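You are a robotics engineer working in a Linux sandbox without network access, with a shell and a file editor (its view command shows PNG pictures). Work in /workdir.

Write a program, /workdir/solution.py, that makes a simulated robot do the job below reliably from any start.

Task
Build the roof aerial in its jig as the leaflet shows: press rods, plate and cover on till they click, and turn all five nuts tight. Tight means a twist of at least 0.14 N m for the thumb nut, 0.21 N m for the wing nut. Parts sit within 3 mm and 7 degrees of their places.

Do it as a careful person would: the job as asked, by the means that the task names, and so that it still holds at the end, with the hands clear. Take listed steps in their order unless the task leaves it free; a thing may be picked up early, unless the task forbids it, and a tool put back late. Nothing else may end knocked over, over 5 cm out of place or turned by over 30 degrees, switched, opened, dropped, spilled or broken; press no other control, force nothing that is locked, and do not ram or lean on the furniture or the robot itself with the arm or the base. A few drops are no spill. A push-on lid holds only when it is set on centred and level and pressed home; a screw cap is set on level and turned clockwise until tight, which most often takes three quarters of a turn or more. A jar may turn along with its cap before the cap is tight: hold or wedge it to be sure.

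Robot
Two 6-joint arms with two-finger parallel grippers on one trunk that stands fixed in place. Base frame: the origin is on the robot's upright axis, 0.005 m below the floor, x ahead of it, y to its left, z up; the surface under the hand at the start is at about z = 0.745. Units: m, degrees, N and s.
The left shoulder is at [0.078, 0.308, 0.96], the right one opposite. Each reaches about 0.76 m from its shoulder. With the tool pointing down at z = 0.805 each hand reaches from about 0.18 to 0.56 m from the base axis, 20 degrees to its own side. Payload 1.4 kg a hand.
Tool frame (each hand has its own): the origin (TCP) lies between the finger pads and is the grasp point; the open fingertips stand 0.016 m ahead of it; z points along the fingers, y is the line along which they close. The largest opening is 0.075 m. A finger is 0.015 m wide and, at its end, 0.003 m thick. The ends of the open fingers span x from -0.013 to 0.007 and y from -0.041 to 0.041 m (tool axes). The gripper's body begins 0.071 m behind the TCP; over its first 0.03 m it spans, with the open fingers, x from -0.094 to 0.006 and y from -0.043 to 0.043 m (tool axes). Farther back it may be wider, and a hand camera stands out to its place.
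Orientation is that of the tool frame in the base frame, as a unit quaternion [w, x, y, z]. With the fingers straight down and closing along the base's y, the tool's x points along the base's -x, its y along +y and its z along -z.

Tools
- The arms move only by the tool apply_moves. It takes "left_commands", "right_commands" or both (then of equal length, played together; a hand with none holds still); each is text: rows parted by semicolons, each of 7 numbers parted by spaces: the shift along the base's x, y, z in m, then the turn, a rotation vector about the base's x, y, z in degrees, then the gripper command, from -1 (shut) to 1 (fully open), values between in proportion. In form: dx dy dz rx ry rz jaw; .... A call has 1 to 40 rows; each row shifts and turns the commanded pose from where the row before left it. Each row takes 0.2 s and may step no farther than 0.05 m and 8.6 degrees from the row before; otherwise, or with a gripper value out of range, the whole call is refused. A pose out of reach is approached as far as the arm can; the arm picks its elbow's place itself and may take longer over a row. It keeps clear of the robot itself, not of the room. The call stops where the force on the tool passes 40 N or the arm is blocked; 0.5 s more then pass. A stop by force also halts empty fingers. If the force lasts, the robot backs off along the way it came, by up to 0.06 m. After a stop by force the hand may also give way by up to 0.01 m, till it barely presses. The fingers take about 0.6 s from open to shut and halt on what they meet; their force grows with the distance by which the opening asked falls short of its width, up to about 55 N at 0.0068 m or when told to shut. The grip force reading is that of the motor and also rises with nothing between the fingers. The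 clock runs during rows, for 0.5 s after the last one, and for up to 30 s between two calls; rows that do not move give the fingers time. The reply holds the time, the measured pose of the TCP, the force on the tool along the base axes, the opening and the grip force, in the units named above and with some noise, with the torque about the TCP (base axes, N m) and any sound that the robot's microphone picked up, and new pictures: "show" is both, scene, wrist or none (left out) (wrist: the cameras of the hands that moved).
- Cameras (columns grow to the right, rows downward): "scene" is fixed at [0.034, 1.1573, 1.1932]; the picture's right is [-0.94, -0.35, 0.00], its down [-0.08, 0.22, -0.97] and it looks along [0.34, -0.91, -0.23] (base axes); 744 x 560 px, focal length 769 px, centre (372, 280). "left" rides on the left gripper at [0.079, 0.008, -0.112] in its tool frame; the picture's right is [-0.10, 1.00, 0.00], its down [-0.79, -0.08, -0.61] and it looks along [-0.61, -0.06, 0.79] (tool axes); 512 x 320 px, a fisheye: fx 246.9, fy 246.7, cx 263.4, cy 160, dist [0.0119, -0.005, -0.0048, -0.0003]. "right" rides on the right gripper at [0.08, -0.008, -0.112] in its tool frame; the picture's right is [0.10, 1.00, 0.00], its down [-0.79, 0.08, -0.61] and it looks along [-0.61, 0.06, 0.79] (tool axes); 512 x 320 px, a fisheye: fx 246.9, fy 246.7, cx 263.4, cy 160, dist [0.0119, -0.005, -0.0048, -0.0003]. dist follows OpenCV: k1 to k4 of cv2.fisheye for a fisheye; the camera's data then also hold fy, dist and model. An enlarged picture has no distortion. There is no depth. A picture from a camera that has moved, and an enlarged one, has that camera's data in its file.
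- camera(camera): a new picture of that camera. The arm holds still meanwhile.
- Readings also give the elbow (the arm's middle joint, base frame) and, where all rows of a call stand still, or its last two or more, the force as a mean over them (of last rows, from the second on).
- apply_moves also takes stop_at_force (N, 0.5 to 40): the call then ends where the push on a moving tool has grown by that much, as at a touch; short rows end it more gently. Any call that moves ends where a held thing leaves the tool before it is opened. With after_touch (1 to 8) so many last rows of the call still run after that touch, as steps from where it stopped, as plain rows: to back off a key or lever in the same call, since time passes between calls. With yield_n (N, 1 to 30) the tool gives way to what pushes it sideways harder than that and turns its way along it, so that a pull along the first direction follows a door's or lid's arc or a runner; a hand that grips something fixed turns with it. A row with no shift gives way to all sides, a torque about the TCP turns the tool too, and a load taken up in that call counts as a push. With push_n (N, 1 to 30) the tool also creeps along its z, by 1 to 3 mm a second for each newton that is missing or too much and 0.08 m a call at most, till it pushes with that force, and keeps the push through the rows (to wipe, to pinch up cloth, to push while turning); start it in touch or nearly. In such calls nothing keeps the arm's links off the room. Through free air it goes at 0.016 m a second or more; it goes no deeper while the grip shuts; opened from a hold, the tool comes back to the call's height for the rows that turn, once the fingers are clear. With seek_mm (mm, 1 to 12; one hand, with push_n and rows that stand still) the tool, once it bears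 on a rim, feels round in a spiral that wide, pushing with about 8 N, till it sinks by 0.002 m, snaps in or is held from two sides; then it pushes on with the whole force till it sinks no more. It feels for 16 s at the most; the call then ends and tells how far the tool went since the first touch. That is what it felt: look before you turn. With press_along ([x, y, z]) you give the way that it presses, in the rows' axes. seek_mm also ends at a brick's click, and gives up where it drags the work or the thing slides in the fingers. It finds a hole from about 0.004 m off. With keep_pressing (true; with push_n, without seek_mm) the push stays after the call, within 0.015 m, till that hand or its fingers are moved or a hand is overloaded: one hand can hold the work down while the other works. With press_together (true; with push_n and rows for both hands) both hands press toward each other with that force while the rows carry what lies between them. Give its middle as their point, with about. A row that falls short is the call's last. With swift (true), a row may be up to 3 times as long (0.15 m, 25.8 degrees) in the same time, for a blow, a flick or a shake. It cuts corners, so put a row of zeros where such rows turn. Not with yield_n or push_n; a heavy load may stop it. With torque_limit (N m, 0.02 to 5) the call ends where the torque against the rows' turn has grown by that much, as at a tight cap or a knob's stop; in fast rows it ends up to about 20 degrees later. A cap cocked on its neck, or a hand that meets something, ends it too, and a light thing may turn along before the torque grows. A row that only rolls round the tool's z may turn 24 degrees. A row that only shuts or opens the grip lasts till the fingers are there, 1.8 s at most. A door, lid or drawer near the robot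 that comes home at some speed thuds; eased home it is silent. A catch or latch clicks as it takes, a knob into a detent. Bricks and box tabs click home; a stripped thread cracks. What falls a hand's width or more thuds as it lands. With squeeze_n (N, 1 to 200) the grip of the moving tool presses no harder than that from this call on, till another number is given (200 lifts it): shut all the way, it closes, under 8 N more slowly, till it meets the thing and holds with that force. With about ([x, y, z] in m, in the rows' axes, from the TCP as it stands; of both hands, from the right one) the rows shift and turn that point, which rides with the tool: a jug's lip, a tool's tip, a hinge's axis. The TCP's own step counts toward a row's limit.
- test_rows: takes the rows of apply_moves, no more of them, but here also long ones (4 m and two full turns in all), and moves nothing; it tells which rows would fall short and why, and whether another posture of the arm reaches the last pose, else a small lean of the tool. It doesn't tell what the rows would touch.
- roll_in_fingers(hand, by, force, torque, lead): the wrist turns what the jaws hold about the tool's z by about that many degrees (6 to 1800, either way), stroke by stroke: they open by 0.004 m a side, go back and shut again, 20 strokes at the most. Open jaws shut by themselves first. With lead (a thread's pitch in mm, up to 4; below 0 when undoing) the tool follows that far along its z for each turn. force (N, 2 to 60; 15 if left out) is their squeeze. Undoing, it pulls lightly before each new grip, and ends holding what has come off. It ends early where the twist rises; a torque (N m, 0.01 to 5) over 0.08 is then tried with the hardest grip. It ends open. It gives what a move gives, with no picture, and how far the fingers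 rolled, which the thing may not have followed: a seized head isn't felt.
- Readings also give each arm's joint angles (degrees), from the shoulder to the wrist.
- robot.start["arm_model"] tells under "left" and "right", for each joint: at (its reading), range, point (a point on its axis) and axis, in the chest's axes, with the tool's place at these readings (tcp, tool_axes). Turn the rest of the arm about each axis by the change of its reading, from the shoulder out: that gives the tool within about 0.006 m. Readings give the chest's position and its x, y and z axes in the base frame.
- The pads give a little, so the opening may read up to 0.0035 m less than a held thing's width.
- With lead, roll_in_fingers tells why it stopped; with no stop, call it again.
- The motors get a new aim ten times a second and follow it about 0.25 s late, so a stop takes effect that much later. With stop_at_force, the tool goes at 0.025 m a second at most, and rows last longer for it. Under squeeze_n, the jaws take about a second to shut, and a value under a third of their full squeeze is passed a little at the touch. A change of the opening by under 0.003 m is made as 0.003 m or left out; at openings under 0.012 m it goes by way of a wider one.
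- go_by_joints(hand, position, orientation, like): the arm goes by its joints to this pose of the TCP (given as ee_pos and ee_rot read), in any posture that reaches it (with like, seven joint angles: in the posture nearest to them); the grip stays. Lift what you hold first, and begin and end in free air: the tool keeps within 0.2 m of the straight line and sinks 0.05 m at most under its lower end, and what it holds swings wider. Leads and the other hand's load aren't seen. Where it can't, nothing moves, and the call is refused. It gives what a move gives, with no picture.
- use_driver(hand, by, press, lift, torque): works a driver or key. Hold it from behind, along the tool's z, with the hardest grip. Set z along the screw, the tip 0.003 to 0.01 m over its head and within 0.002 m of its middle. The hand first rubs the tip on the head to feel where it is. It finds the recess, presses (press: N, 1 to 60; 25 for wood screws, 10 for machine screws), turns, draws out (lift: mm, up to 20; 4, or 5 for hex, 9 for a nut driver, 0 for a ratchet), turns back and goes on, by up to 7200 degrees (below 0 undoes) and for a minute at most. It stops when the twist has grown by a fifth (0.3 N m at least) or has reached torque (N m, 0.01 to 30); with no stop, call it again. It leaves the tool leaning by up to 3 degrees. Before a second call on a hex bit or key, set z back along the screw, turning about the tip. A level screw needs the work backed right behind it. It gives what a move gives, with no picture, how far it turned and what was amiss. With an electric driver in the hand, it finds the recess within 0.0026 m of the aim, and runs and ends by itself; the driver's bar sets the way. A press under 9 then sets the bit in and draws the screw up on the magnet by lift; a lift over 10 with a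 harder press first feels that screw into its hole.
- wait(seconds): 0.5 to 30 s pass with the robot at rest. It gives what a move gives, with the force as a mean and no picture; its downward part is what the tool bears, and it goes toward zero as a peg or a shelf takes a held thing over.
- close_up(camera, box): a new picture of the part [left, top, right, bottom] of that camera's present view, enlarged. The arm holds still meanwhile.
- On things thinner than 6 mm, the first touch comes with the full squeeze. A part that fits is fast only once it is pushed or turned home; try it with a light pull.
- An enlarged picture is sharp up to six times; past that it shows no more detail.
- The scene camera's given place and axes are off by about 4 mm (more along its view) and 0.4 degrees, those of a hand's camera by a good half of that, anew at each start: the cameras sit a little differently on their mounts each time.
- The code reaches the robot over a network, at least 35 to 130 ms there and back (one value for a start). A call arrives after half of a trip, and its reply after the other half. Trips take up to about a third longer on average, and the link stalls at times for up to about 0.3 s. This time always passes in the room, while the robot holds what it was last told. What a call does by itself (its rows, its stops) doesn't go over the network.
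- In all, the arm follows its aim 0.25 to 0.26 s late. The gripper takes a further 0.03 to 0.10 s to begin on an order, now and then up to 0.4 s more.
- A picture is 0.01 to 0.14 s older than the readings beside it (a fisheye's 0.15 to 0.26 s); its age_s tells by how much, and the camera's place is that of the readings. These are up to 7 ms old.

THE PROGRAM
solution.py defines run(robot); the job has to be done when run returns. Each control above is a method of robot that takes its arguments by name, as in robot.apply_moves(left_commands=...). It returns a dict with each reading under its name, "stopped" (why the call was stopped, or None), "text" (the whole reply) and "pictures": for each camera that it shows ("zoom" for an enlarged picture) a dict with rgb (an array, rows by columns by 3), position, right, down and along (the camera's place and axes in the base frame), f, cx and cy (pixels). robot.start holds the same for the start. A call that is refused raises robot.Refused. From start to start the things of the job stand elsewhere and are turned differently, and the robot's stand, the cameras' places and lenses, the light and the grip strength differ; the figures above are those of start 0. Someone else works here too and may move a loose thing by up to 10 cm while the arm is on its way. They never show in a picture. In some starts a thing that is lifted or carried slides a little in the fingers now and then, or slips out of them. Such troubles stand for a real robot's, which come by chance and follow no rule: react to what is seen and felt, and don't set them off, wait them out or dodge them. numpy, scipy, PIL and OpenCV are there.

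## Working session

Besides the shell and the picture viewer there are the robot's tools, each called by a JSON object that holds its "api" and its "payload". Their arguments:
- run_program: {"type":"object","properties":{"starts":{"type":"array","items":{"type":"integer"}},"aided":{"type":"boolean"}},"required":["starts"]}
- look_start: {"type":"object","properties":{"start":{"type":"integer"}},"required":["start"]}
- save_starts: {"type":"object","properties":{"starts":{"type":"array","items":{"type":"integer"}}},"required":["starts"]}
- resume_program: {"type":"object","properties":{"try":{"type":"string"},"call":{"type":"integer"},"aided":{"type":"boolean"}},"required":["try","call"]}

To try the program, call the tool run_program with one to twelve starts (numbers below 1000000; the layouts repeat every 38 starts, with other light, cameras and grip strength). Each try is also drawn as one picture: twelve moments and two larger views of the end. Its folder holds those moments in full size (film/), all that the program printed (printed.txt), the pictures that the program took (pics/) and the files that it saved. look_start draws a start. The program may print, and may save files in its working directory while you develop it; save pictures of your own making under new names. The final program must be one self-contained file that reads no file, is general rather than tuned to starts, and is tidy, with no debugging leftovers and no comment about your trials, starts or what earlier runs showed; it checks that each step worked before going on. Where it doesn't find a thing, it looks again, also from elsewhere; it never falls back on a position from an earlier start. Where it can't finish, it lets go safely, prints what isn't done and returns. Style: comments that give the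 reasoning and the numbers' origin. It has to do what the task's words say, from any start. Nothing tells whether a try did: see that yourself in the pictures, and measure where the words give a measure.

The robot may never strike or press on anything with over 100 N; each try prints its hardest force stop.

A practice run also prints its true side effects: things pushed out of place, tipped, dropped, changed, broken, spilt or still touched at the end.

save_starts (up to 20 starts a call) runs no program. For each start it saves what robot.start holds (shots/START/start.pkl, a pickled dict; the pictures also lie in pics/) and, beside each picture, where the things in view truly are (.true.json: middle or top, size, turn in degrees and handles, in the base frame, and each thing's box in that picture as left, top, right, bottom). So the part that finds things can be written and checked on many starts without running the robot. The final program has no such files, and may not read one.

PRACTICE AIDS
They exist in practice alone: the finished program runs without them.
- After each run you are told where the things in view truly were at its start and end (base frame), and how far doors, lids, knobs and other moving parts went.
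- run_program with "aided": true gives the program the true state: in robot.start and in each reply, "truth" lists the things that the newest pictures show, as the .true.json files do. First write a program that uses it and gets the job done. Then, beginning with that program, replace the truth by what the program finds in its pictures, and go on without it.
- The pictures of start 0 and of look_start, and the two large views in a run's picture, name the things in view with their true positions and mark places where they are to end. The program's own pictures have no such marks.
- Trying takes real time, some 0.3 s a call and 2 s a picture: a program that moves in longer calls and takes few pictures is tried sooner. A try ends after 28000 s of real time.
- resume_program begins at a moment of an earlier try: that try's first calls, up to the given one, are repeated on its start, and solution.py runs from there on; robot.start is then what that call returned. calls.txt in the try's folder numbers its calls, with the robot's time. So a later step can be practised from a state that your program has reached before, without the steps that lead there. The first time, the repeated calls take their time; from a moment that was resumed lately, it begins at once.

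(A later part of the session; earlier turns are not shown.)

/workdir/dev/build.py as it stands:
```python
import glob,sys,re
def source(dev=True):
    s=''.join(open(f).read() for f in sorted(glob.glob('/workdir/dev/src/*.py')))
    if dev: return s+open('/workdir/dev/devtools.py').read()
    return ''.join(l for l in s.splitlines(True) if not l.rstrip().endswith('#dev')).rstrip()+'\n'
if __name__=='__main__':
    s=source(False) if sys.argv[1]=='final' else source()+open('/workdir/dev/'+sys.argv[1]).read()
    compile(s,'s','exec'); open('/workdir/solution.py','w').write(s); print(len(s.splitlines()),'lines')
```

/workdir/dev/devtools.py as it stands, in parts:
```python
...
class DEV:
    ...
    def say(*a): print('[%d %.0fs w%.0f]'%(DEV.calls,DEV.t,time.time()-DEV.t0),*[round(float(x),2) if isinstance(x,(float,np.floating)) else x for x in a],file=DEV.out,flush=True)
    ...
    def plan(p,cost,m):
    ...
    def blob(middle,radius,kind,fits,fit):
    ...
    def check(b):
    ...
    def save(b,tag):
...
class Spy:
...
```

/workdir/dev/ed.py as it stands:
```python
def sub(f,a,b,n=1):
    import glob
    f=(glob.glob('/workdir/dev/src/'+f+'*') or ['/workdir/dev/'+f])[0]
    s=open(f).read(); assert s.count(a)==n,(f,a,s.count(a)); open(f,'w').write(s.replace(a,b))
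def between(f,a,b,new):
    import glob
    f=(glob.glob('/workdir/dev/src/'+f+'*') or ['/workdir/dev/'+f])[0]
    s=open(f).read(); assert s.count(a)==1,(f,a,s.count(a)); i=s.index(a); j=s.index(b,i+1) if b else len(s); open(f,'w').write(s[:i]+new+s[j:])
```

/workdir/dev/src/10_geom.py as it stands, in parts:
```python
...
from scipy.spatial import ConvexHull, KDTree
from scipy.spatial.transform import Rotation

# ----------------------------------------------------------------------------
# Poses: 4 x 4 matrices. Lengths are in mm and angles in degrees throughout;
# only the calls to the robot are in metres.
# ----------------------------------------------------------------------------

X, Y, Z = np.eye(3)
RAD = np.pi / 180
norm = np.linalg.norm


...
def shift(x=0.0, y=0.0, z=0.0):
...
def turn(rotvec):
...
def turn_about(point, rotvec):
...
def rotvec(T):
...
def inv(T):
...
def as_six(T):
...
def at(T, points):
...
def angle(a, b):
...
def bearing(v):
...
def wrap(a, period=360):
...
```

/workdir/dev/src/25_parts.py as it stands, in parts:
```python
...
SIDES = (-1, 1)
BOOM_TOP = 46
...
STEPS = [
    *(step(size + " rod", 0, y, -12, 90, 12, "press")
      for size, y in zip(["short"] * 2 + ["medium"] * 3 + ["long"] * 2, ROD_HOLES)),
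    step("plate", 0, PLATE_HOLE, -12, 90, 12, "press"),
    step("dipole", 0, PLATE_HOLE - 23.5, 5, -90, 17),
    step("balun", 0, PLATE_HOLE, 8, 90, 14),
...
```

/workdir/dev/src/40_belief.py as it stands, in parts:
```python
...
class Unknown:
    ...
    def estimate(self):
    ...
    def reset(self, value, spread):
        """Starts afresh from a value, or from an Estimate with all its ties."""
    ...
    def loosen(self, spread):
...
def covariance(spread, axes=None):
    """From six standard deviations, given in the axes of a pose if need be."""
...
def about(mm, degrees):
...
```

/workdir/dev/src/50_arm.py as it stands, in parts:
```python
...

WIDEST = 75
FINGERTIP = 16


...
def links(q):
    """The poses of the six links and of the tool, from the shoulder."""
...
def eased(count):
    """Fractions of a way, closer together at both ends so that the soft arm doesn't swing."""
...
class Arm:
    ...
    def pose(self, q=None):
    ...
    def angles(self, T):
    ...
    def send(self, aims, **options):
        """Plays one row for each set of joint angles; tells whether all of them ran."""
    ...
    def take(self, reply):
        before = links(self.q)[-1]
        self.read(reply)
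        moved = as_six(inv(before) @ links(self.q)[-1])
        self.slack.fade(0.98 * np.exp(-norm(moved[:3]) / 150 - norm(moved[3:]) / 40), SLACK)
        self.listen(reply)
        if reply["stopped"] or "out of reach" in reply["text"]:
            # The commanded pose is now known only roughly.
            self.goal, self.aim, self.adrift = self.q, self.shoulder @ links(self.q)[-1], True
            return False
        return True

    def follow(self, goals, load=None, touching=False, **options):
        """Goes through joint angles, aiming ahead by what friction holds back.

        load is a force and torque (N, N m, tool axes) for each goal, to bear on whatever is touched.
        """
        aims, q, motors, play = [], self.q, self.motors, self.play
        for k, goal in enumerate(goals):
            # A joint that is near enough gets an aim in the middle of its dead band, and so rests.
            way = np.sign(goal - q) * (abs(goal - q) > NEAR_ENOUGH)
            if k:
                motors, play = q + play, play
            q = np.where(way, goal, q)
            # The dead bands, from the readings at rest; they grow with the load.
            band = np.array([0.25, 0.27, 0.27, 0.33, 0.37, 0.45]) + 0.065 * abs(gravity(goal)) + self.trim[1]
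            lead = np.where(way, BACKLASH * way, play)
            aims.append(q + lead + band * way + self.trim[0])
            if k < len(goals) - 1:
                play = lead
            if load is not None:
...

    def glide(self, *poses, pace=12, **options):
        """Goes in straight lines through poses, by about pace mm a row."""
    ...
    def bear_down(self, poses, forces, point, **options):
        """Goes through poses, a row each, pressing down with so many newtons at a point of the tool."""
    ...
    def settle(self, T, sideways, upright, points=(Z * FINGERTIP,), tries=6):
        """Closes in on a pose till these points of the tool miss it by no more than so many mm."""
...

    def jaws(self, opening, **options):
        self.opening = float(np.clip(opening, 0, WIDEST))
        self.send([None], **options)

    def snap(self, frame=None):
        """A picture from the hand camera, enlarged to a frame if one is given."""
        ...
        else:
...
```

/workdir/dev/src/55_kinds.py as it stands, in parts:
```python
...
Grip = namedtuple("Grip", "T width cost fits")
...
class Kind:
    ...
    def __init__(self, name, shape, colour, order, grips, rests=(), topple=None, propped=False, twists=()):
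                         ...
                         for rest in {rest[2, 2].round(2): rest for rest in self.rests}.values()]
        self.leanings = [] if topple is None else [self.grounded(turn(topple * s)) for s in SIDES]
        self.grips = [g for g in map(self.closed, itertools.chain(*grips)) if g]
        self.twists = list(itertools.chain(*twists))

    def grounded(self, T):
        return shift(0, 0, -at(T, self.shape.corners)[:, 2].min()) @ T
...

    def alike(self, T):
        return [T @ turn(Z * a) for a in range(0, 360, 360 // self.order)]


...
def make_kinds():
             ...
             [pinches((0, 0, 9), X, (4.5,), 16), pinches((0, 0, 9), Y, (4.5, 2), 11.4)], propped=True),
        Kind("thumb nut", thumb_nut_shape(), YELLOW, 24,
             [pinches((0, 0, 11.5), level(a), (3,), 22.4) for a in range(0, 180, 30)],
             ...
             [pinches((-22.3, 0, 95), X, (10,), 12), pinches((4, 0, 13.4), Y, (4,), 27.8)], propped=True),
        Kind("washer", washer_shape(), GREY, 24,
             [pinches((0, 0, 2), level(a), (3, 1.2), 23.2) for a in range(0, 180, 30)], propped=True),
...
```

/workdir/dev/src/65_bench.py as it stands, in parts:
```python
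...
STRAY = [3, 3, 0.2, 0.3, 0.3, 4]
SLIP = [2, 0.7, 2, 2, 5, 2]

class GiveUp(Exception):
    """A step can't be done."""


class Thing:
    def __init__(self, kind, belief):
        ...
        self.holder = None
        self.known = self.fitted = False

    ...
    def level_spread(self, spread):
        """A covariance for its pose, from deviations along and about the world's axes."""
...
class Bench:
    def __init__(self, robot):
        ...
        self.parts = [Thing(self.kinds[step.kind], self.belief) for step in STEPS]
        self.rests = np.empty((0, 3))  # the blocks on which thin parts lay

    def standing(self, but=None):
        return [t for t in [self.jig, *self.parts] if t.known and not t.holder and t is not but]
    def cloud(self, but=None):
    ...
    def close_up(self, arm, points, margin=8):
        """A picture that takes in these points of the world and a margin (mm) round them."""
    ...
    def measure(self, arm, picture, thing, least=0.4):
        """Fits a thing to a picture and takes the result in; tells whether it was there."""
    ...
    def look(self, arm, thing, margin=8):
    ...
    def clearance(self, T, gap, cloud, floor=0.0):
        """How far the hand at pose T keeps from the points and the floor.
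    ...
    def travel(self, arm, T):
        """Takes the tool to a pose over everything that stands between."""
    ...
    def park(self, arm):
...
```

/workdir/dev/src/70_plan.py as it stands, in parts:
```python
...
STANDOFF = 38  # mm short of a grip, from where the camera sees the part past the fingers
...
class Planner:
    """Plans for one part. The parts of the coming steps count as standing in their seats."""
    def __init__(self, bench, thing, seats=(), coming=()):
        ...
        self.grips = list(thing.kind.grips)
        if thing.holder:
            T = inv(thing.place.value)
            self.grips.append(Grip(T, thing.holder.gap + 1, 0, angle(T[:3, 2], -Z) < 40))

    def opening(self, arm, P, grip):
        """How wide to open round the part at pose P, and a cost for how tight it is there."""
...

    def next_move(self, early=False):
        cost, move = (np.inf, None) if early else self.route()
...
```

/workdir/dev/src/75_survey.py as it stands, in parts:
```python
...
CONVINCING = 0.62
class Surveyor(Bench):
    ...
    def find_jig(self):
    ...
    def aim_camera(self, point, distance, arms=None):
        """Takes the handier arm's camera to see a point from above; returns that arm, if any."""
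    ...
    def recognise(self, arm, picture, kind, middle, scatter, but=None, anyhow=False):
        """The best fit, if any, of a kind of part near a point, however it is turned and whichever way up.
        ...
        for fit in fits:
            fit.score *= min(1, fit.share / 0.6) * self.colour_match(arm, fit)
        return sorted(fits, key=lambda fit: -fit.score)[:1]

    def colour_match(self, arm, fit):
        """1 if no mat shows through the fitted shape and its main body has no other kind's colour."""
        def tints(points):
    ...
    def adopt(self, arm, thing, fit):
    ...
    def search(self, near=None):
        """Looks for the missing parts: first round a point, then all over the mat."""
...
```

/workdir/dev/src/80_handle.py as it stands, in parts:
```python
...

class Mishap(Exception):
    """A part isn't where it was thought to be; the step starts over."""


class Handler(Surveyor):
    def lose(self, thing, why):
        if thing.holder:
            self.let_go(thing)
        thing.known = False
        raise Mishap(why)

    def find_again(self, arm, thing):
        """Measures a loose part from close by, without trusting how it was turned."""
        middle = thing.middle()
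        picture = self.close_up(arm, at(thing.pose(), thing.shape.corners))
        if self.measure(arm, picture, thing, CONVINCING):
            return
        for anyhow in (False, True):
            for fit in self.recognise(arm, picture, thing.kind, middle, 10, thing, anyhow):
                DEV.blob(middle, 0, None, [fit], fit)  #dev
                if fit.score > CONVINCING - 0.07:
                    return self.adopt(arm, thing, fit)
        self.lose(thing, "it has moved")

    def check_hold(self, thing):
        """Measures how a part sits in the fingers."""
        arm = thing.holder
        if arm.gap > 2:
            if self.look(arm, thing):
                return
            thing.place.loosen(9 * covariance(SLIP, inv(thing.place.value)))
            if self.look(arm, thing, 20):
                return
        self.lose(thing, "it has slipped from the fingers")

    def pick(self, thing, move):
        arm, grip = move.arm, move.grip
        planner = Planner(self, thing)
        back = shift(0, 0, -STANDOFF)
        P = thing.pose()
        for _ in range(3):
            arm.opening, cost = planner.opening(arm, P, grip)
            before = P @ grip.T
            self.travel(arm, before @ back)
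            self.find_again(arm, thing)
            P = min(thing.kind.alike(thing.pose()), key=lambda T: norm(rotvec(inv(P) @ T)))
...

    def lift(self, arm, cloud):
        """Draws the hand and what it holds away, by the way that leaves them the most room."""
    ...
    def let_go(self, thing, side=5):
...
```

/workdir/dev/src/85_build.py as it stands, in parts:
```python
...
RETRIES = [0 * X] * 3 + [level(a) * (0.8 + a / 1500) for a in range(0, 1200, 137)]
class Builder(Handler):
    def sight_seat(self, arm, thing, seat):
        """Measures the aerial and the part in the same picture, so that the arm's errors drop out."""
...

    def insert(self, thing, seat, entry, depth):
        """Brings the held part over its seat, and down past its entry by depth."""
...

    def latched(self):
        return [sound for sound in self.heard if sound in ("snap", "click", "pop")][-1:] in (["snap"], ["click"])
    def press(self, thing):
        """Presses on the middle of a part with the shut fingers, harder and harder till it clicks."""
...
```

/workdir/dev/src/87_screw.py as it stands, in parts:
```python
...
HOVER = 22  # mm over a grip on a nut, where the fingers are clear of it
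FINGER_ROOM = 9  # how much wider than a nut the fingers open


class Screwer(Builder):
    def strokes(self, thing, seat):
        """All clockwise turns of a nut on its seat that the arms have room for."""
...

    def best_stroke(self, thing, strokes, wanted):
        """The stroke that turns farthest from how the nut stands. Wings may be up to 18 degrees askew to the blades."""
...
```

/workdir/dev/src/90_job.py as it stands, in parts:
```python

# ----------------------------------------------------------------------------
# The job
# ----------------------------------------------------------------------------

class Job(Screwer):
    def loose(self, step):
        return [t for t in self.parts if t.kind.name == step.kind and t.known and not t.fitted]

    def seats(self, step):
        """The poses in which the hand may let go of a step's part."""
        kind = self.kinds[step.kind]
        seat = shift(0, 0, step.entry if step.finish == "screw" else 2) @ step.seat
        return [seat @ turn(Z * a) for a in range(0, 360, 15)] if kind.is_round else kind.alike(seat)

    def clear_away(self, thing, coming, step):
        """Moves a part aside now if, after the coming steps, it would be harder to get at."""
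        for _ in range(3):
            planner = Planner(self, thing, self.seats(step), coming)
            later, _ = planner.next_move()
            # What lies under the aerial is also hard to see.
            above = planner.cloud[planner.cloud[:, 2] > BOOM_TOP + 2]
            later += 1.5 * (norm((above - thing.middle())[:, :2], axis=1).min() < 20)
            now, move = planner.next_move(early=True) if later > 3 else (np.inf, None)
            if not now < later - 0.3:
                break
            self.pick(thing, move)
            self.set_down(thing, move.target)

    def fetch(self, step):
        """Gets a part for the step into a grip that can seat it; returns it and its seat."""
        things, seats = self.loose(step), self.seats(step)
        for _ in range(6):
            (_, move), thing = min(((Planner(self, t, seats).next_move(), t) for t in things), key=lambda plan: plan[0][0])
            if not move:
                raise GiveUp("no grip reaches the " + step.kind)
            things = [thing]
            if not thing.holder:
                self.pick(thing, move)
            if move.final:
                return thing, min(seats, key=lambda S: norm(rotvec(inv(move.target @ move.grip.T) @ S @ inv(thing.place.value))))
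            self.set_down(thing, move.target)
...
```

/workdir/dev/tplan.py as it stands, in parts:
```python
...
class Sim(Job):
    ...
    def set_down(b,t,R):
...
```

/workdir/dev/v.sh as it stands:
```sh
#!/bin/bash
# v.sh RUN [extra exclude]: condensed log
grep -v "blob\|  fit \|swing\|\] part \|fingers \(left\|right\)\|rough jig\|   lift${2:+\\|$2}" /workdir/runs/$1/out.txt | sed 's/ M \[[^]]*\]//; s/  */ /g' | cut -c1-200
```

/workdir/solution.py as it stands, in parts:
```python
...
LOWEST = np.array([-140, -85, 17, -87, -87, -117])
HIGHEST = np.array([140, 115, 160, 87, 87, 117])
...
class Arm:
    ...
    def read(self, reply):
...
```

```bash
cd /workdir/dev; cat > e.py <<'E'
from ed import *
# --- exceptions
sub('65_bench','''class GiveUp(Exception):
    """A step can't be done."""


''','')
sub('80_handle','''class Mishap(Exception):
    """A part isn't where it was thought to be; the step starts over."""


''','')
sub('10_geom','''from scipy.spatial.transform import Rotation
''','''from scipy.spatial.transform import Rotation


class Mishap(Exception):
    """Something didn't go as expected; the step starts over."""


class GiveUp(Exception):
    """A step can't be done."""

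''')
between('50_arm','''        if reply["stopped"] or "out of reach"''','''    def follow''','''        short = bool(reply["stopped"]) or "out of reach" in reply["text"]
        if short:
            # The commanded pose is now known only roughly.
            self.goal, self.aim, self.adrift = self.q, self.shoulder @ links(self.q)[-1], True
        if self.held and self.gap < EMPTY:
            raise Mishap("it has slipped from the fingers")
        return not short

''')
sub('50_arm','''WIDEST = 75
''','''WIDEST = 75
EMPTY = 2  # a narrower gap holds nothing: the thinnest grip is 6 mm, and the pads give 3.5
''')
# --- kinds
sub('55_kinds','''        self.leanings = [] if topple is None else [self.grounded(turn(topple * s)) for s in SIDES]
''','''        self.leanings = [] if topple is None else [self.grounded(turn(topple * s)) for s in SIDES]
        if propped and shape.boxes[:, 1, 2].max() < 20:
            # On their blocks these can be gripped below their undersides; they then fall the last bit.
            self.leanings.append(shift(0, 0, 6))
''')
# --- handle
between('80_handle','''    def lose(self''','''    def lift(self''','''    def lose(self, thing, why):
        if thing.holder:
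            self.let_go(thing)
        thing.known, self.last_seen = False, thing.middle()
        raise Mishap(why)

    def find_again(self, arm, thing):
        """Measures a loose part from close by, without trusting how it was turned."""
        middle = thing.middle()
        picture = self.close_up(arm, at(thing.pose(), thing.shape.corners))
        if self.measure(arm, picture, thing, CONVINCING):
            return
        for anyhow in (False, True):
            for fit in self.recognise(arm, picture, thing.kind, middle, 10, thing, anyhow):
                DEV.blob(middle, 0, None, [fit], fit)  #dev
                if fit.score > CONVINCING - 0.07:
                    return self.adopt(arm, thing, fit)
        self.lose(thing, "it has moved")

    def check_hold(self, thing):
        """Measures how a part sits in the fingers."""
        arm = thing.holder
        if not self.look(arm, thing):
            thing.place.loosen(9 * covariance(SLIP, inv(thing.place.value)))
            if not self.look(arm, thing, 20):
                raise Mishap("it has shifted in the fingers")

    def pick(self, thing, move):
        arm, grip = move.arm, move.grip
        planner = Planner(self, thing)
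        back = shift(0, 0, -STANDOFF)
        P = thing.pose()
        arm.opening, _ = planner.opening(arm, P, grip)
        for _ in range(3):
            before = P @ grip.T
            self.travel(arm, before @ back)
            self.find_again(arm, thing)
            P = thing.kind.nearest(thing.pose(), P)
            thing.place.reset(thing.place.estimate() @ (inv(thing.pose()) @ P), about(0, 0))
            change = as_six(inv(before) @ P @ grip.T)
            if (norm(change[3:]) > 20 or norm(change[:3]) > 25
                    or self.clearance(P @ grip.T, arm.opening, planner.cloud, -99) < -1.5):
                raise Mishap("it lies otherwise than it seemed")
            if norm(change[:2]) < 6:
                break
        T = P @ grip.T
        arm.glide(T @ shift(0, 0, -14))
        arm.settle(T @ shift(0, 0, -14), (arm.opening - grip.width) / 2 - 1.5, 3)
        arm.glide(T, pace=7)
        arm.settle(T, 1.3, 1.0, tries=3)
        arm.jaws(0)
        DEV.say("   gap", arm.gap, grip.width, arm.reply[arm.side + "_grasp_force"])  #dev
        if not arm.grips(grip):
            arm.jaws(grip.width + 10)
            arm.glide(T @ back)
            thing.place.loosen(thing.level_spread(STRAY))
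            raise Mishap("the fingers missed it")
        # Closing, the fingers draw the part to their middle and square it up.
        hold = inv(arm.pose()) @ P
        hold[1, 3] -= at(hold @ grip.T, Z * 10)[1]
        thing.holder, arm.held = arm, thing
        if thing.kind.propped:
            self.rests = np.r_[self.rests, at(P, thing.shape.cloud[::5])]
        thing.place.reset(hold, covariance([1, 0.5, 1, 1.5, 2, 1.5], inv(hold) @ shift(0, 0, 10)))
        self.lift(arm, planner.cloud)
        self.check_hold(thing)

''')
sub('50_arm','''    def snap(self''','''    def grips(self, grip):
        """Whether the shut fingers are as far apart as they should be for a grip."""
        return max(EMPTY, grip.width - 6) < self.gap < grip.width + 3

    def snap(self''')
sub('50_arm','''    def jaws(self, opening, **options):
        self.opening = float(np.clip(opening, 0, WIDEST))
        self.send([None], **options)''','''    def jaws(self, opening):
        self.opening = float(np.clip(opening, 0, WIDEST))
        self.send([None])''')
sub('55_kinds','''    def alike(self, T):
        return [T @ turn(Z * a) for a in range(0, 360, 360 // self.order)]
''','''    def nearest(self, T, other):
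        """Of the poses that look the same as T, the one turned most like another."""
        yaw = bearing((inv(T) @ other)[:3, 0])
        return T @ turn(Z * (yaw - wrap(yaw, 360 / self.order)))
''')
sub('55_kinds','YELLOW, 24,','YELLOW, 360,')
sub('55_kinds','GREY, 24,','GREY, 360,')
sub('65_bench','''        self.rests = np.empty((0, 3))  # the blocks on which thin parts lay
''','''        self.rests = np.empty((0, 3))  # the blocks on which thin parts lay
        self.last_seen = None  # where a part went missing
''')
# --- recognise: no fit inside another thing
sub('75_survey','''            fit.score *= min(1, fit.share / 0.6) * self.colour_match(arm, fit)
''','''            fit.score *= min(1, fit.share / 0.6) * self.colour_match(arm, fit)
            # A neighbour that looks alike isn't taken for it.
            middle = at(camera @ fit.T, kind.shape.middle)
            fit.score *= all(norm(middle - other.middle()) > 12 for other in self.standing(but))
''')
# --- insert
between('85_build','''    def insert(self''','''    def latched''','''    def insert(self, thing, seat, step):
        """Brings the held part over its seat, and down as far as it goes by itself."""
        arm, entry = thing.holder, step.entry
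        # A nut slides down to where the thread begins.
        lowest = entry - 5 if step.finish == "screw" else 1

        def tool(offset):
            return shift(*offset) @ seat @ inv(thing.place.value)

        def sight():
            if not self.sight_seat(arm, thing, seat):
                self.check_hold(thing)

        def sink(offset, heights):
            arm.bear_down([tool(offset + Z * h) for h in [*heights, heights[-1]]],
                          [0] * len(heights) + [1.5], thing.place.value[:3, 3])
            DEV.rel("sink %.0f" % heights[-1], thing, seat)  #dev
            return (thing.pose() - seat)[2, 3] < heights[-1] + 2.6

        self.travel(arm, tool(Z * max(entry + 16, 30)))
        sight()
        for offset in RETRIES:
            arm.glide(tool(offset + Z * (entry + 4)))
            sight()
            DEV.rel("seen", thing, seat)  #dev
            arm.settle(tool(offset + Z * (entry + 2.5)), 0.45, 1.3, [thing.place.value[:3, 3]], tries=5)
            # Short rows, as the joints break loose one after another and a long one would swerve.
            if sink(offset, entry + np.array([1.7, 0.9, 0.1, -0.8, -2, -3.5, -5])):
                if entry - 5 <= lowest or sink(offset, np.linspace(entry - 5, lowest, int(entry / 4) + 1)[1:]):
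                    return
            arm.glide(shift(0, 0, entry + 7 - (thing.pose() - seat)[2, 3]) @ arm.pose(), touching=True)
        raise Mishap("it doesn't go on")

    def misfit(self, thing, seat):
        """How far a part is beside and above its seat, and how far turned; round ones may only tilt."""
        P = thing.pose()
        off = thing.middle() - at(seat, thing.shape.middle)
        turned = angle(P[:3, 2], Z) if thing.kind.is_round else norm(rotvec(inv(thing.kind.nearest(seat, P)) @ P))
        return np.array([norm(off[:2]), abs(off[2]), turned])

    def confirm(self, arm, thing, seat):
        """Measures a part on the aerial, from elsewhere if it doesn't show from here."""
        thing.place.loosen(thing.level_spread([0.7, 0.7, 3, 2, 2, 2]))
        if not self.sight_seat(arm, thing, seat):
            views = (self.aim_camera(thing.middle(), far, [a]) for far in (220, 300) for a in self.arms)
            if not any(a and self.sight_seat(a, thing, seat) for a in views):
                self.lose(thing, "it isn't on the aerial")
        DEV.rel("end", thing, seat)  #dev

    def withdraw(self, arm, thing, seat):
        """Takes the hand off a part on the aerial, and measures how that sits."""
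        if thing.holder:
            self.let_go(thing)
        self.lift(arm, self.cloud())
        self.confirm(arm, thing, seat)

''')
between('87_screw','''    def best_stroke''',None,'''    def best_stroke(self, thing, strokes):
        """The stroke that turns farthest from how the nut stands."""
        def merit(stroke):
            askew = abs(wrap(stroke.yaw - bearing(thing.pose()[:3, 0]), 360 / thing.kind.order))
            # The blades are wide enough for wing tips 16 degrees askew; closing on the hub, they square the wings up.
            misses = askew > (16 if stroke.grip.width > 30 else 28)
            return (stroke.length - 0.06 * askew ** 2 - 1000 * (misses or stroke.length < 20)
                    - 0.5 * angle(stroke.grip.T[:3, 2], -Z) - 50 * stroke.grip.cost)

        return max(strokes, key=merit)

    def take_nut(self, thing, seat, stroke):
        """Grips the nut on its stud for a stroke."""
        arm = stroke.arm

        def tool(height):
            P = thing.pose()
            return shift(*P[:2, 3], max(P[2, 3], seat[2, 3]) + height) @ turn(Z * stroke.yaw) @ stroke.grip.T

        arm.opening = stroke.grip.width + FINGER_ROOM
        self.travel(arm, tool(HOVER - 6))
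        if not self.sight_seat(arm, thing, seat):
            self.confirm(arm, thing, seat)
            self.travel(arm, tool(HOVER - 6))
        DEV.rel("nut", thing, seat)  #dev
        arm.settle(tool(13), 2.5, 6, tries=2)
        arm.glide(tool(0), pace=6, touching=True)
        DEV.say("    down", at(arm.pose(), Z * 16) - at(tool(0), Z * 16), arm.reply[arm.side + "_wrist_force"])  #dev
        arm.jaws(0)
        if not arm.grips(stroke.grip):
            self.leave_nut(arm, thing, stroke)
            raise Mishap("the fingers missed the nut")

    def twist(self, arm, thing, angles, **options):
        """Turns the hand about the nut's axis; returns how far it got and the torque that it then bears."""
        T, axis = arm.pose(), thing.pose()[:3, 3]
        # The aerial weighs under 3 N and lies loose in the jig, so the hand keeps it down.
        arm.bear_down([shift(0, 0, -a * LEAD) @ turn_about(axis, Z * -a) @ T for a in angles],
                      [2] * len(angles), at(inv(T), axis), **options)
        turned = (-rotvec(arm.pose() @ inv(T))[2] + 20) % 360 - 20
        thing.place.reset(thing.place.estimate() @ turn(Z * -turned) @ shift(0, 0, -turned * LEAD), about(0, 0))
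        force, torque = arm.reply[arm.side + "_wrist_force"], arm.reply[arm.side + "_ft_torque"]
        torque = (torque + np.cross(arm.pose()[:3, 3] - axis, force) / 1000)[2]
        DEV.say("    twist", angles[-1], turned, at(arm.pose() @ inv(T), axis) - axis, force, "Mz", torque, arm.gap)  #dev
        return turned, torque

    def leave_nut(self, arm, thing, stroke):
        arm.jaws(stroke.grip.width + FINGER_ROOM)
        arm.glide(shift(0, 0, HOVER) @ arm.pose(), touching=True)
        thing.place.loosen([0, 0, 0.5, 0.1, 0.1, 8])

    def tighten(self, arm, thing, room, enough):
        """Turns on in small steps, within room degrees; tells whether the torque stayed above enough."""
        torques = [0]
        while room > 0 and len(torques) < 16:
            turned, torque = self.twist(arm, thing, [8])
            room -= turned
            torques.append(torque)
            if min(torques[-2:]) > enough or torque > 1.35 * enough:
                return True
        return False

    def screw(self, thing, seat):
        """Runs a nut down its stud, and tightens it."""
        tight = TIGHT[thing.kind.name]
        strokes = list(self.strokes(thing, seat))
        if not strokes:
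            raise GiveUp("no hand has room to turn the " + thing.kind.name)
        # The stud tells where the nut is; the pictures then need only tell how high, and how it is turned.
        P = thing.pose()
        thing.place.reset(shift(*seat[:2, 3], P[2, 3]) @ turn(Z * bearing(P[:3, 0])), [0.4, 0.4, 1.5, 0.5, 0.5, 3])
        idle = [0.06]  # the torques read while it runs freely: the joints' friction
        total = 0
        while total < MOST_TURNS * 360 and len(idle) < 100:
            stroke = self.best_stroke(thing, strokes)
            arm = stroke.arm
            DEV.say("stroke", arm.side, stroke.yaw, stroke.length, stroke.grip.width, angle(stroke.grip.T[:3, 2], -Z), total)  #dev
            self.take_nut(thing, seat, stroke)
            turned, torque = self.twist(arm, thing, eased(stroke.length // 24 + 2) * stroke.length,
                                        swift=True, torque_limit=tight)
            total += turned
            idle.append(torque)
            # Half as much again as is asked for, since a reading scatters by 0.04 N m.
            enough = max(np.median(idle), 0.06) + 1.5 * tight
            done = ((turned < stroke.length - 8 or torque > enough - tight / 2)
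                    and self.tighten(arm, thing, stroke.length + 8 - turned, enough))
            self.leave_nut(arm, thing, stroke)
            if "crack" in self.heard:
                raise GiveUp("a thread has stripped")
            if done:
                self.sight_seat(arm, thing, seat)
                DEV.rel("tight", thing, seat)  #dev
                return
        raise Mishap("the nut doesn't get tight")

''')
sub('87_screw','''FINGER_ROOM = 9  # how much wider than a nut the fingers open
''','''FINGER_ROOM = 9  # how much wider than a nut the fingers open
TIGHT = {"thumb nut": 0.14, "wing nut": 0.21}  # N m, from the task
LEAD = 0.9 / 360  # mm for a degree; the threads are M5 and M6
MOST_TURNS = 12  # nearly twice what a thread is long
''')
open('/workdir/dev/src/90_job.py','w').write('''
# ----------------------------------------------------------------------------
# The job
# ----------------------------------------------------------------------------

class Job(Screwer):
    def loose(self, step):
        return [t for t in self.parts if t.kind.name == step.kind and t.known and not t.fitted]

    def seats(self, step):
        """The poses in which the hand may let go of a step's part."""
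        kind = self.kinds[step.kind]
        seat = shift(0, 0, step.entry - 3 if step.finish == "screw" else 2) @ step.seat
        return [seat @ turn(Z * a) for a in range(0, 360, 15 if kind.is_round else 360 // kind.order)]

    def clear_away(self, thing, coming, step):
        """Moves a part aside now if, after the coming steps, it would be harder to get at."""
        for _ in range(3):
            planner = Planner(self, thing, self.seats(step), coming)
            later, _ = planner.next_move()
            # What lies under the aerial is also hard to see.
            above = planner.cloud[planner.cloud[:, 2] > BOOM_TOP + 2]
            later += 1.5 * (norm((above - thing.middle())[:, :2], axis=1).min() < 20)
            now, move = planner.next_move(early=True) if later > 3 else (np.inf, None)
            if not now < later - 0.3:
                break
            self.pick(thing, move)
            self.set_down(thing, move.target)

    def make_room(self, steps):
        """Sees to the loose parts near the first of these steps, before its part roofs them over."""
        roof = KDTree(at(steps[0].seat, self.kinds[steps[0].kind].shape.cloud)[:, :2])
        for k, step in {step.kind: (k, step) for k, step in enumerate(steps) if step.kind != steps[0].kind}.values():
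            for thing in self.loose(step):
                if not thing.handy and roof.query(thing.middle()[:2])[0] < 130:
                    self.clear_away(thing, steps[:k], step)
                    thing.handy = True

    def fetch(self, step):
        """Gets a part for the step into a grip that can seat it; returns it and its seat."""
        things, seats = self.loose(step), self.seats(step)
        for _ in range(6):
            plans = [(Planner(self, thing, seats).next_move(), thing) for thing in things]
            (_, move), thing = min(plans, key=lambda plan: plan[0][0])
            if not move:
                raise GiveUp("no grip reaches the " + step.kind)
            self.pick(thing, move)
            if move.final:
                return thing, step.seat @ turn(Z * bearing((inv(step.seat) @ move.target)[:3, 0]))
            self.set_down(thing, move.target)
            things = [thing]
        raise Mishap("it doesn't come to lie handily")

    def is_on(self, thing, step):
        """Whether a part has got past the top of its stud or the boom."""
        return (self.misfit(thing, step.seat) < [3, step.entry - 2 if step.finish == "screw" else 4.5, 8]).all()

    def do_step(self, step):
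        thing = next((t for t in self.loose(step) if self.is_on(t, step)), None)
        if not thing:
            thing, seat = self.fetch(step)
            self.heard.clear()
            self.insert(thing, seat, step)
            self.withdraw(thing.holder, thing, seat)
            if not self.is_on(thing, step) and not self.latched():
                raise Mishap("it sits askew")
        if step.finish == "press" and not self.latched():
            self.withdraw(self.press(thing), thing, step.seat)
            if not self.latched():
                raise Mishap("it hasn't clicked")
        if step.finish == "screw":
            self.screw(thing, step.seat)
        thing.fitted = True
        self.heard.clear()
        DEV.say("DONE", step.kind, self.misfit(thing, step.seat))  #dev

    def empty_hands(self):
        """Puts down what a hand still holds, or notes where it fell."""
        for arm in self.arms:
            thing = arm.held
            if thing and arm.gap < EMPTY:
                self.lose(thing, "it has fallen")
            if thing:
                self.set_down(thing, Planner(self, thing).nearest_spot())

    def take_step(self, steps):
        """Does the first of these steps, starting over after each mishap."""
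        step = steps[0]
        for _ in range(12):
            try:
                self.empty_hands()
                if self.last_seen is not None or not self.loose(step):
                    self.search(self.last_seen)
                    self.last_seen = None
                if not self.loose(step):
                    raise GiveUp(f"the {step.kind} isn't to be found")
                self.make_room(steps)
                return self.do_step(step)
            except Mishap as mishap:
                print(f"At the {step.kind}: {mishap}.")
                DEV.say("MISHAP", mishap)  #dev
        raise GiveUp(f"the {step.kind} went wrong again and again")

''')
sub('65_bench','self.known = self.fitted = False','self.known = self.handy = self.fitted = False')
sub('70_plan','''        if thing.holder:
            T = inv(thing.place.value)
            self.grips.append(Grip(T, thing.holder.gap + 1, 0, angle(T[:3, 2], -Z) < 40))
''','')
sub('70_plan','''        if thing.holder:
            table[0], checked[0] = np.inf, True
            table[0, (self.bench.arms.index(thing.holder) + 1) * count - 1] = 0
''','')
sub('70_plan','''    def next_move(self''','''    def nearest_spot(self):
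        """The handiest pose on the mat for the part as it is held."""
        arm = self.thing.holder
        grip = Grip(inv(self.thing.place.value), arm.gap + 1, 0, False)
        self.grips = [grip]
        spots, _ = self.spots()
        # If the fingers reach below it, it has to fall the last bit.
        for height in (0, 4, 8, 16):
            poses = shift(0, 0, height) @ spots
            costs = self.costs(poses)[:, self.bench.arms.index(arm)]
            for k in np.argsort(costs)[:np.isfinite(costs).sum()]:
                if np.isfinite(self.opening(arm, poses[k], grip)[1]):
                    return poses[k]
        raise GiveUp("no room to put down the " + self.thing.kind.name)

    def next_move(self''')
E
python e.py
cat > r7.py <<'E'
def run(robot):
    DEV.out=open('out.txt','w')
    import traceback
    b=Job(Spy(robot))
    try:
        b.find_jig(); b.search(); DEV.check(b); DEV.save(b,'s')
        bad=0
        for k in range(len(STEPS)):
            DEV.say('STEP',k,STEPS[k].kind)
            try: b.take_step(STEPS[k:])
            except Exception:
                DEV.say(traceback.format_exc()); bad+=1
                if bad>2: break
            DEV.save(b,'k%d'%k)
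            if os.path.exists('/workdir/STOP'): break
        for a in b.arms: b.park(a)
    except Exception: DEV.say(traceback.format_exc())
E
cat > e.py <<'E'
from ed import *
between('tplan.py',"    seen=[]","        try: t,_","""    for i,st in enumerate(STEPS):
        n=len(b.moves); b.make_room(STEPS[i:]); b.moves[n:]=[m+'@%d'%i for m in b.moves[n:]]
""")
E
python e.py; grep -n "alike\|\.order" src/*.py; python tplan.py 6 3; python -m pyflakes --version
```

```text
src/55_kinds.py:43:        self.name, self.shape, self.colour, self.order, self.propped = name, shape, colour, order, propped
src/55_kinds.py:89:        return T @ turn(Z * (yaw - wrap(yaw, 360 / self.order)))
src/75_survey.py:166:            # A neighbour that looks alike isn't taken for it.
src/75_survey.py:181:        # Glare whitens brass and plastic alike, so only a wrong colour counts against a fit.
src/87_screw.py:32:            askew = abs(wrap(stroke.yaw - bearing(thing.pose()[:3, 0]), 360 / thing.kind.order))
src/90_job.py:14:        return [seat @ turn(Z * a) for a in range(0, 360, 15 if kind.is_round else 360 // kind.order)]
START 6 [529. -79.] 58s moves 28 BAD [(12, 'cover', array([130.,  68.,  15.]), 'no grip'), (19, 'wing nut', array([ 32., -98.,   7.]), 'no grip')]
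     me:r40/38>(-125,72) th:r0/0>(-135,-258)@3 me:l22/10>(-18,443) me:l40/38>(-75,432) me:l40/40>!(-104,68) me:l40/38>(-125,72) wi:r28/40>(-135,82)@5 lo:l18/69>(-95,-28) wi:r28/40>(-135,162)@8 ba:l30/30>(-125,32) st:r38/38>(-105,-248)@13
START 3 [386.  65.] 26s moves 27  []
     th:l10/10>(25,432)@2 co:l0/0>(-65,442)@4 th:l0/0>(55,352)@5 wi:r18/18>(-90,-220)@6 lo:l40/38>(95,322) wi:r25/45>!(75,-408)@7 wi:r28/40>(-145,-158)@7 wi:r28/40>(75,-268)
python3.13: No module named pyflakes
```

```bash
cd /workdir/dev; cat > e.py <<'E'
from ed import *
between('80_handle','''    def check_hold(self''','''    def pick(self''','''    def measure_hold(self, thing):
        """Measures how a part sits in the fingers; tells whether that worked."""
        if self.look(thing.holder, thing):
            return True
        thing.place.loosen(9 * covariance(SLIP, inv(thing.place.value)))
        return self.look(thing.holder, thing, 20)

''')
sub('80_handle','''        self.lift(arm, planner.cloud)
        self.check_hold(thing)
''','''        self.lift(arm, planner.cloud)
        self.measure_hold(thing)
''')
sub('80_handle','''        self.check_hold(thing)
        arm.glide(tool(6))
        arm.glide(tool(0))
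        arm.settle(tool(0), 4, 0.8, tries=2)
''','''        sure = self.measure_hold(thing)
        arm.glide(tool(6))
        if sure:
            arm.glide(tool(0), touching=True)
            arm.settle(tool(0), 4, 0.8, tries=2)
''')
sub('85_build','''            if not self.sight_seat(arm, thing, seat):
                self.check_hold(thing)
''','''            if not self.sight_seat(arm, thing, seat) and not self.measure_hold(thing):
                raise Mishap("it has shifted in the fingers")
            q = arm.angles(tool(Z * entry))
            if (q < LOWEST).any() or (q > HIGHEST).any():
                raise Mishap("held like this, it can't be set on straight")
''')
E
python e.py; python build.py r7.py; python - <<'E'
import ast,builtins,sys
src=open('/workdir/solution.py').read(); t=ast.parse(src)
names={n.id for n in ast.walk(t) if isinstance(n,ast.Name) and isinstance(n.ctx,ast.Load)}
defs={n.id for n in ast.walk(t) if isinstance(n,ast.Name) and not isinstance(n.ctx,ast.Load)}|{n.name for n in ast.walk(t) if isinstance(n,(ast.FunctionDef,ast.ClassDef,ast.ExceptHandler))}|{n.arg for n in ast.walk(t) if isinstance(n,ast.arg)}|{(n.asname or n.name) for n in ast.walk(t) if isinstance(n,ast.alias)}
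print(names-defs-set(dir(builtins)))
at={n.attr for n in ast.walk(t) if isinstance(n,ast.Attribute) and isinstance(n.value,ast.Name) and n.value.id in('self','arm','thing','bench','kind','planner') and isinstance(n.ctx,ast.Load)}
st={n.attr for n in ast.walk(t) if isinstance(n,ast.Attribute) and not isinstance(n.ctx,ast.Load)}
print(at-st-defs)
E
```

```text
2364 lines
set()
set()
```

{"api": "run_program", "payload": {"starts": [5,1], "aided": true}}

```text
start 5: the program ran to its end; ended at 2640 s after 2456 calls; force stops 5, the hardest at 42 N; side effects: none; picture: runs/031_start5/film.png
truly, at the start (base frame, m): dipole loop middle [0.355, -0.446, 0.762], turned -95.0 degrees; balun board middle [0.542, 0.122, 0.763], turned -5.0 degrees; reflector grid middle [0.348, -0.525, 0.804], turned 85.0 degrees; nylon washer middle [0.292, -0.252, 0.758], turned -95.0 degrees; mast saddle middle [0.446, -0.327, 0.753], turned -95.0 degrees; mast strap middle [0.508, -0.332, 0.765], turned -95.0 degrees; short director rod middle [0.338, 0.317, 0.759], turned -95.0 degrees; short director rod middle [0.501, 0.226, 0.759], turned -95.0 degrees; medium director rod middle [0.332, 0.241, 0.759], turned -95.0 degrees; medium director rod middle [0.504, 0.263, 0.759], turned -95.0 degrees; medium director rod middle [0.342, 0.355, 0.759], turned -95.0 degrees; long director rod middle [0.335, 0.279, 0.759], turned -95.0 degrees; long director rod middle [0.62, 0.191, 0.754], turned -29.0 degrees; terminal plate middle [0.297, 0.17, 0.763], turned -145.0 degrees; thumb nut middle [0.447, -0.121, 0.754], turned -59.0 degrees; thumb nut middle [0.533, 0.029, 0.754], turned -148.0 degrees
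truly, at the end (base frame, m): dipole loop middle [0.383, -0.138, 0.807], turned -95.0 degrees; reflector grid middle [0.374, -0.232, 0.844], turned -95.0 degrees; nylon washer middle [0.292, -0.255, 0.758], turned -95.0 degrees; mast saddle middle [0.365, -0.339, 0.81], turned -95.0 degrees; mast strap middle [0.363, -0.339, 0.826], turned 85.0 degrees; short director rod middle [0.407, 0.129, 0.793], turned -95.0 degrees; short director rod middle [0.411, 0.167, 0.792], turned -95.0 degrees; medium director rod middle [0.397, 0.015, 0.796], turned -96.0 degrees; medium director rod middle [0.4, 0.053, 0.795], turned -95.0 degrees; medium director rod middle [0.404, 0.091, 0.794], turned -95.0 degrees; long director rod middle [0.393, -0.022, 0.797], turned -95.0 degrees; long director rod middle [0.39, -0.06, 0.797], turned 84.0 degrees; terminal plate middle [0.385, -0.116, 0.803], turned -95.0 degrees; terminal cover middle [0.385, -0.115, 0.818], turned 85.0 degrees; wing nut middle [0.448, 0.327, 0.752], turned 175.0 degrees; wing nut middle [0.372, -0.253, 0.824], turned 114.0 degrees
At the long rod: it has moved.
At the long rod: it has moved.
At the cover: it doesn't go on.
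At the cover: it doesn't go on.
At the cover: it sits askew.
At the wing nut: it has moved.
At the wing nut: it doesn't go on.
At the wing nut: it has moved.
At the wing nut: it has moved.

start 1: the program ran to its end; ended at 3519 s after 3312 calls; force stops 0; side effects: ae boom was pushed out of place; picture: runs/031_start1/film.png
truly, at the start (base frame, m): dipole loop middle [0.501, -0.403, 0.765], turned -85.0 degrees; balun board middle [0.581, 0.189, 0.766], turned 5.0 degrees; reflector grid middle [0.509, -0.481, 0.807], turned 95.0 degrees; nylon washer middle [0.404, -0.224, 0.761], turned -85.0 degrees; mast saddle middle [0.569, -0.269, 0.756], turned -85.0 degrees; mast strap middle [0.631, -0.263, 0.767], turned -85.0 degrees; short director rod middle [0.345, 0.344, 0.762], turned -85.0 degrees; short director rod middle [0.573, 0.428, 0.757], turned -76.0 degrees; medium director rod middle [0.352, 0.268, 0.762], turned -85.0 degrees; medium director rod middle [0.518, 0.322, 0.762], turned -85.0 degrees; medium director rod middle [0.341, 0.382, 0.762], turned -85.0 degrees; long director rod middle [0.348, 0.306, 0.762], turned -85.0 degrees; long director rod middle [0.514, 0.36, 0.762], turned -85.0 degrees; terminal plate middle [0.316, 0.176, 0.766], turned -17.0 degrees; thumb nut middle [0.604, 0.046, 0.757], turned -145.0 degrees; thumb nut middle [0.406, -0.088, 0.757], turned 161.0 degrees
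truly, at the end (base frame, m): dipole loop middle [0.315, 0.031, 0.804], turned -86.0 degrees; balun board middle [0.493, 0.347, 0.756], turned -24.0 degrees; reflector grid middle [0.509, -0.481, 0.807], turned 95.0 degrees; nylon washer middle [0.404, -0.224, 0.761], turned -85.0 degrees; mast saddle middle [0.569, -0.269, 0.756], turned -85.0 degrees; mast strap middle [0.631, -0.263, 0.767], turned -85.0 degrees; short director rod middle [0.296, 0.334, 0.771], turned -87.0 degrees; short director rod middle [0.298, 0.296, 0.774], turned 93.0 degrees; medium director rod middle [0.301, 0.221, 0.78], turned -87.0 degrees; medium director rod middle [0.303, 0.183, 0.784], turned -87.0 degrees; medium director rod middle [0.3, 0.259, 0.777], turned -88.0 degrees; long director rod middle [0.307, 0.107, 0.79], turned -87.0 degrees; long director rod middle [0.484, 0.259, 0.762], turned -115.0 degrees; terminal plate middle [0.311, 0.052, 0.798], turned -87.0 degrees; thumb nut middle [0.604, 0.046, 0.757], turned -145.0 degrees; thumb nut middle [0.336, 0.054, 0.801], turned 168.0 degrees
At the long rod: it doesn't go on.
At the long rod: it doesn't go on.
At the long rod: it doesn't go on.
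At the long rod: it doesn't go on.
At the long rod: it doesn't go on.
At the long rod: it doesn't go on.
At the long rod: it doesn't go on.
At the long rod: it doesn't go on.
At the long rod: it doesn't go on.
At the long rod: it doesn't go on.
At the long rod: it sits askew.
At the balun: it doesn't go on.
At the balun: the fingers missed it.
At the thumb nut: the fingers missed the nut.
At the thumb nut: the fingers missed the nut.
At the thumb nut: the fingers missed the nut.
At the thumb nut: it doesn't go on.
At the thumb nut: it has moved.
At the thumb nut: it has moved.
At the thumb nut: it has moved.
At the thumb nut: it has moved.
At the thumb nut: it has moved.
At the thumb nut: it has moved.
At the thumb nut: it has moved.
At the thumb nut: it has moved.
```

```bash
cd /workdir/dev; ./v.sh 031_start5 "settle\|seen\|stroke\| nut \[\|down \[\|twist\| gap [0-9.]* [0-9]\|plan" | sed 's/ F \[.*//' | cut -c1-150 | awk '/STEP 10/{exit} {print}'
```

```text
[76 94s w139] STEP 0 short rod
[92 118s w163] sink 7 [-1.2 0.1 6.4 -0. 0.1 0.1]
[93 119s w168] sink 1 [-1. 0. 2. -0.1 -0.1 0.1]
[96 122s w172] end [-1.4 -0.1 2.8 -0.2 0.5 0.1]
[107 132s w193] !! apply_moves ['heard: snap']
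[107 132s w193] pressed 25 ['snap'] [-1.8 1. -6.1] [-1.4, 0.0, 18.5]
[111 137s w201] end [-1.2 -0. 2.5 -0. 0.8 0. ]
[111 137s w201] DONE short rod [1. 2.5 0.8]
[111 137s w201] STEP 1 short rod
[125 154s w223] sink 7 [ 0.5 0.1 6.9 0. 0.1 -0. ]
[126 155s w226] sink 1 [ 0.1 0.3 1.6 0. 0.1 -0. ]
[129 158s w231] end [-0.6 -0.1 2.5 -0.1 0.5 0.1]
[139 168s w250] !! apply_moves ['heard: snap']
[139 168s w250] pressed 22 ['snap'] [-2.1 0.6 -4.5] [1.3, 0.7, 15.9]
[143 172s w257] end [-0.9 -0.2 2.2 -0. 0.6 0. ]
[143 172s w257] DONE short rod [0.8 2.2 0.6]
[143 172s w257] STEP 2 medium rod
[158 192s w281] sink 7 [-0.5 0.5 6.5 -0.1 0.1 0. ]
[159 194s w286] sink 1 [-0.9 -0.2 1.4 -0.1 0.2 -0.1]
[162 197s w290] end [-1.1 -0.1 2.5 0. 0.1 0.2]
[173 207s w312] !! apply_moves ['heard: snap']
[173 207s w312] pressed 25 ['snap'] [-2.2 0.5 -5.1] [-0.6, -0.1, 18.1]
[177 212s w319] end [-0.6 -0.1 1.5 0. 0.1 0.3]
[177 212s w319] DONE medium rod [0.6 1.5 0.3]
[177 212s w319] STEP 3 medium rod
[195 235s w345] sink 7 [ 0. -0.6 6.3 -0.1 0. 0.1]
[196 237s w350] sink 1 [-0.5 -0.3 1.6 -0. 0.1 0.2]
[199 240s w354] end [-0.6 -0.2 2.6 -0.1 -0. 0. ]
[211 252s w376] !! apply_moves ['heard: snap']
[211 252s w376] pressed 22 ['snap'] [-1.6 0.4 -5.5] [-0.5, -0.4, 16.6]
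[215 256s w385] end [-0.7 -0.1 1.6 0.1 -0. 0.2]
[215 256s w385] DONE medium rod [0.7 1.6 0.2]
[215 256s w385] STEP 4 medium rod
[234 281s w409] sink 7 [-0.2 0.4 6.5 0.1 0.1 -0.1]
[235 282s w413] sink 1 [ 0.2 0.2 1.7 0.1 -0. -0.1]
[238 285s w418] end [-0.3 -0.1 2.3 -0. 0. -0.2]
[249 296s w434] !! apply_moves ['heard: snap']
[249 296s w434] pressed 19 ['snap'] [ 0.1 0.1 -4.9] [-2.4, 0.6, 13.6]
[253 300s w442] end [-0.7 -0.2 1.5 0.2 0. -0.1]
[253 300s w442] DONE medium rod [0.7 1.5 0.2]
[253 300s w442] STEP 5 long rod
[283 349s w496] sink 7 [-0.4 0.3 6. 0.1 0.2 0. ]
[284 351s w501] sink 1 [ 0.2 -0.6 1.7 -0. 0.1 0. ]
[287 354s w506] end [-0.3 -0.6 2.3 -0.1 0.2 -0.1]
[298 370s w534] !! apply_moves ['heard: snap']
[298 370s w534] pressed 22 ['snap'] [-2.9 -2.1 -5.2] [1.7, 1.0, 18.8]
[302 374s w541] end [-0.4 -0.3 1. -0.5 0.6 0.2]
[302 374s w541] DONE long rod [0.4 1. 0.8]
[302 374s w541] STEP 6 long rod
[320 409s w582] MISHAP it has moved
[492 535s w772] MISHAP it has moved
[713 752s w1036] sink 7 [0.1 0.2 6.6 0.2 0.2 0. ]
[714 754s w1039] sink 1 [0.3 0.1 2.7 0.1 0.1 0. ]
[717 756s w1044] end [-0.2 -0.3 2.4 0.4 0.2 -0.3]
[726 771s w1063] !! apply_moves ['heard: snap']
[726 771s w1063] pressed 16 ['snap'] [-1.2 0.5 -3.9] [0.5, 0.5, 14.7]
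[730 775s w1069] end [-0.5 -0.7 1.2 -0.3 0.4 -0.2]
[730 775s w1069] DONE long rod [0.7 1.2 0.6]
[730 775s w1069] STEP 7 plate
[761 822s w1121] sink 7 [ 0.7 -0.3 6.1 -0.2 -0.3 -0.2]
[762 823s w1125] sink 1 [ 0.4 -0.2 0.8 -0.1 -0.1 0. ]
[765 826s w1130] end [ 0.3 -0.2 0.2 -0.4 -0.1 0. ]
[776 837s w1152] !! apply_moves ['heard: snap']
[776 837s w1152] pressed 25 ['snap'] [ 0.4 0.4 -2.9] [0.2, -1.2, 20.4]
[780 841s w1161] end [ 0.1 0.2 -0.3 -0.5 -0. -0.1]
[780 841s w1161] DONE plate [0.3 0.3 0.5]
[780 841s w1161] STEP 8 dipole
[798 866s w1194] sink 12 [ 0.2 -0.1 14.4 -0.1 0.1 0.1]
[799 867s w1199] sink 1 [ 0.4 0.3 1.5 0.1 -0.1 0.2]
[802 870s w1204] end [ 0.7 -0.2 -0.1 1.4 0.1 0.3]
[802 870s w1204] DONE dipole [0.8 0. 1.4]
[802 870s w1204] STEP 9 balun
[823 900s w1241] sink 9 [ 1.7 -0.4 12.5 -0.2 -0.1 0.1]
[832 910s w1258] sink 9 [-0.9 0.6 6.9 0.1 0.1 -0.1]
[833 912s w1263] sink 1 [-0.3 0.4 -0.1 0.3 0.2 -0. ]
[836 915s w1270] end [-0.4 0.4 0.5 -0.1 0.2 -0.2]
[836 915s w1270] DONE balun [0.6 0.5 0.3]
```

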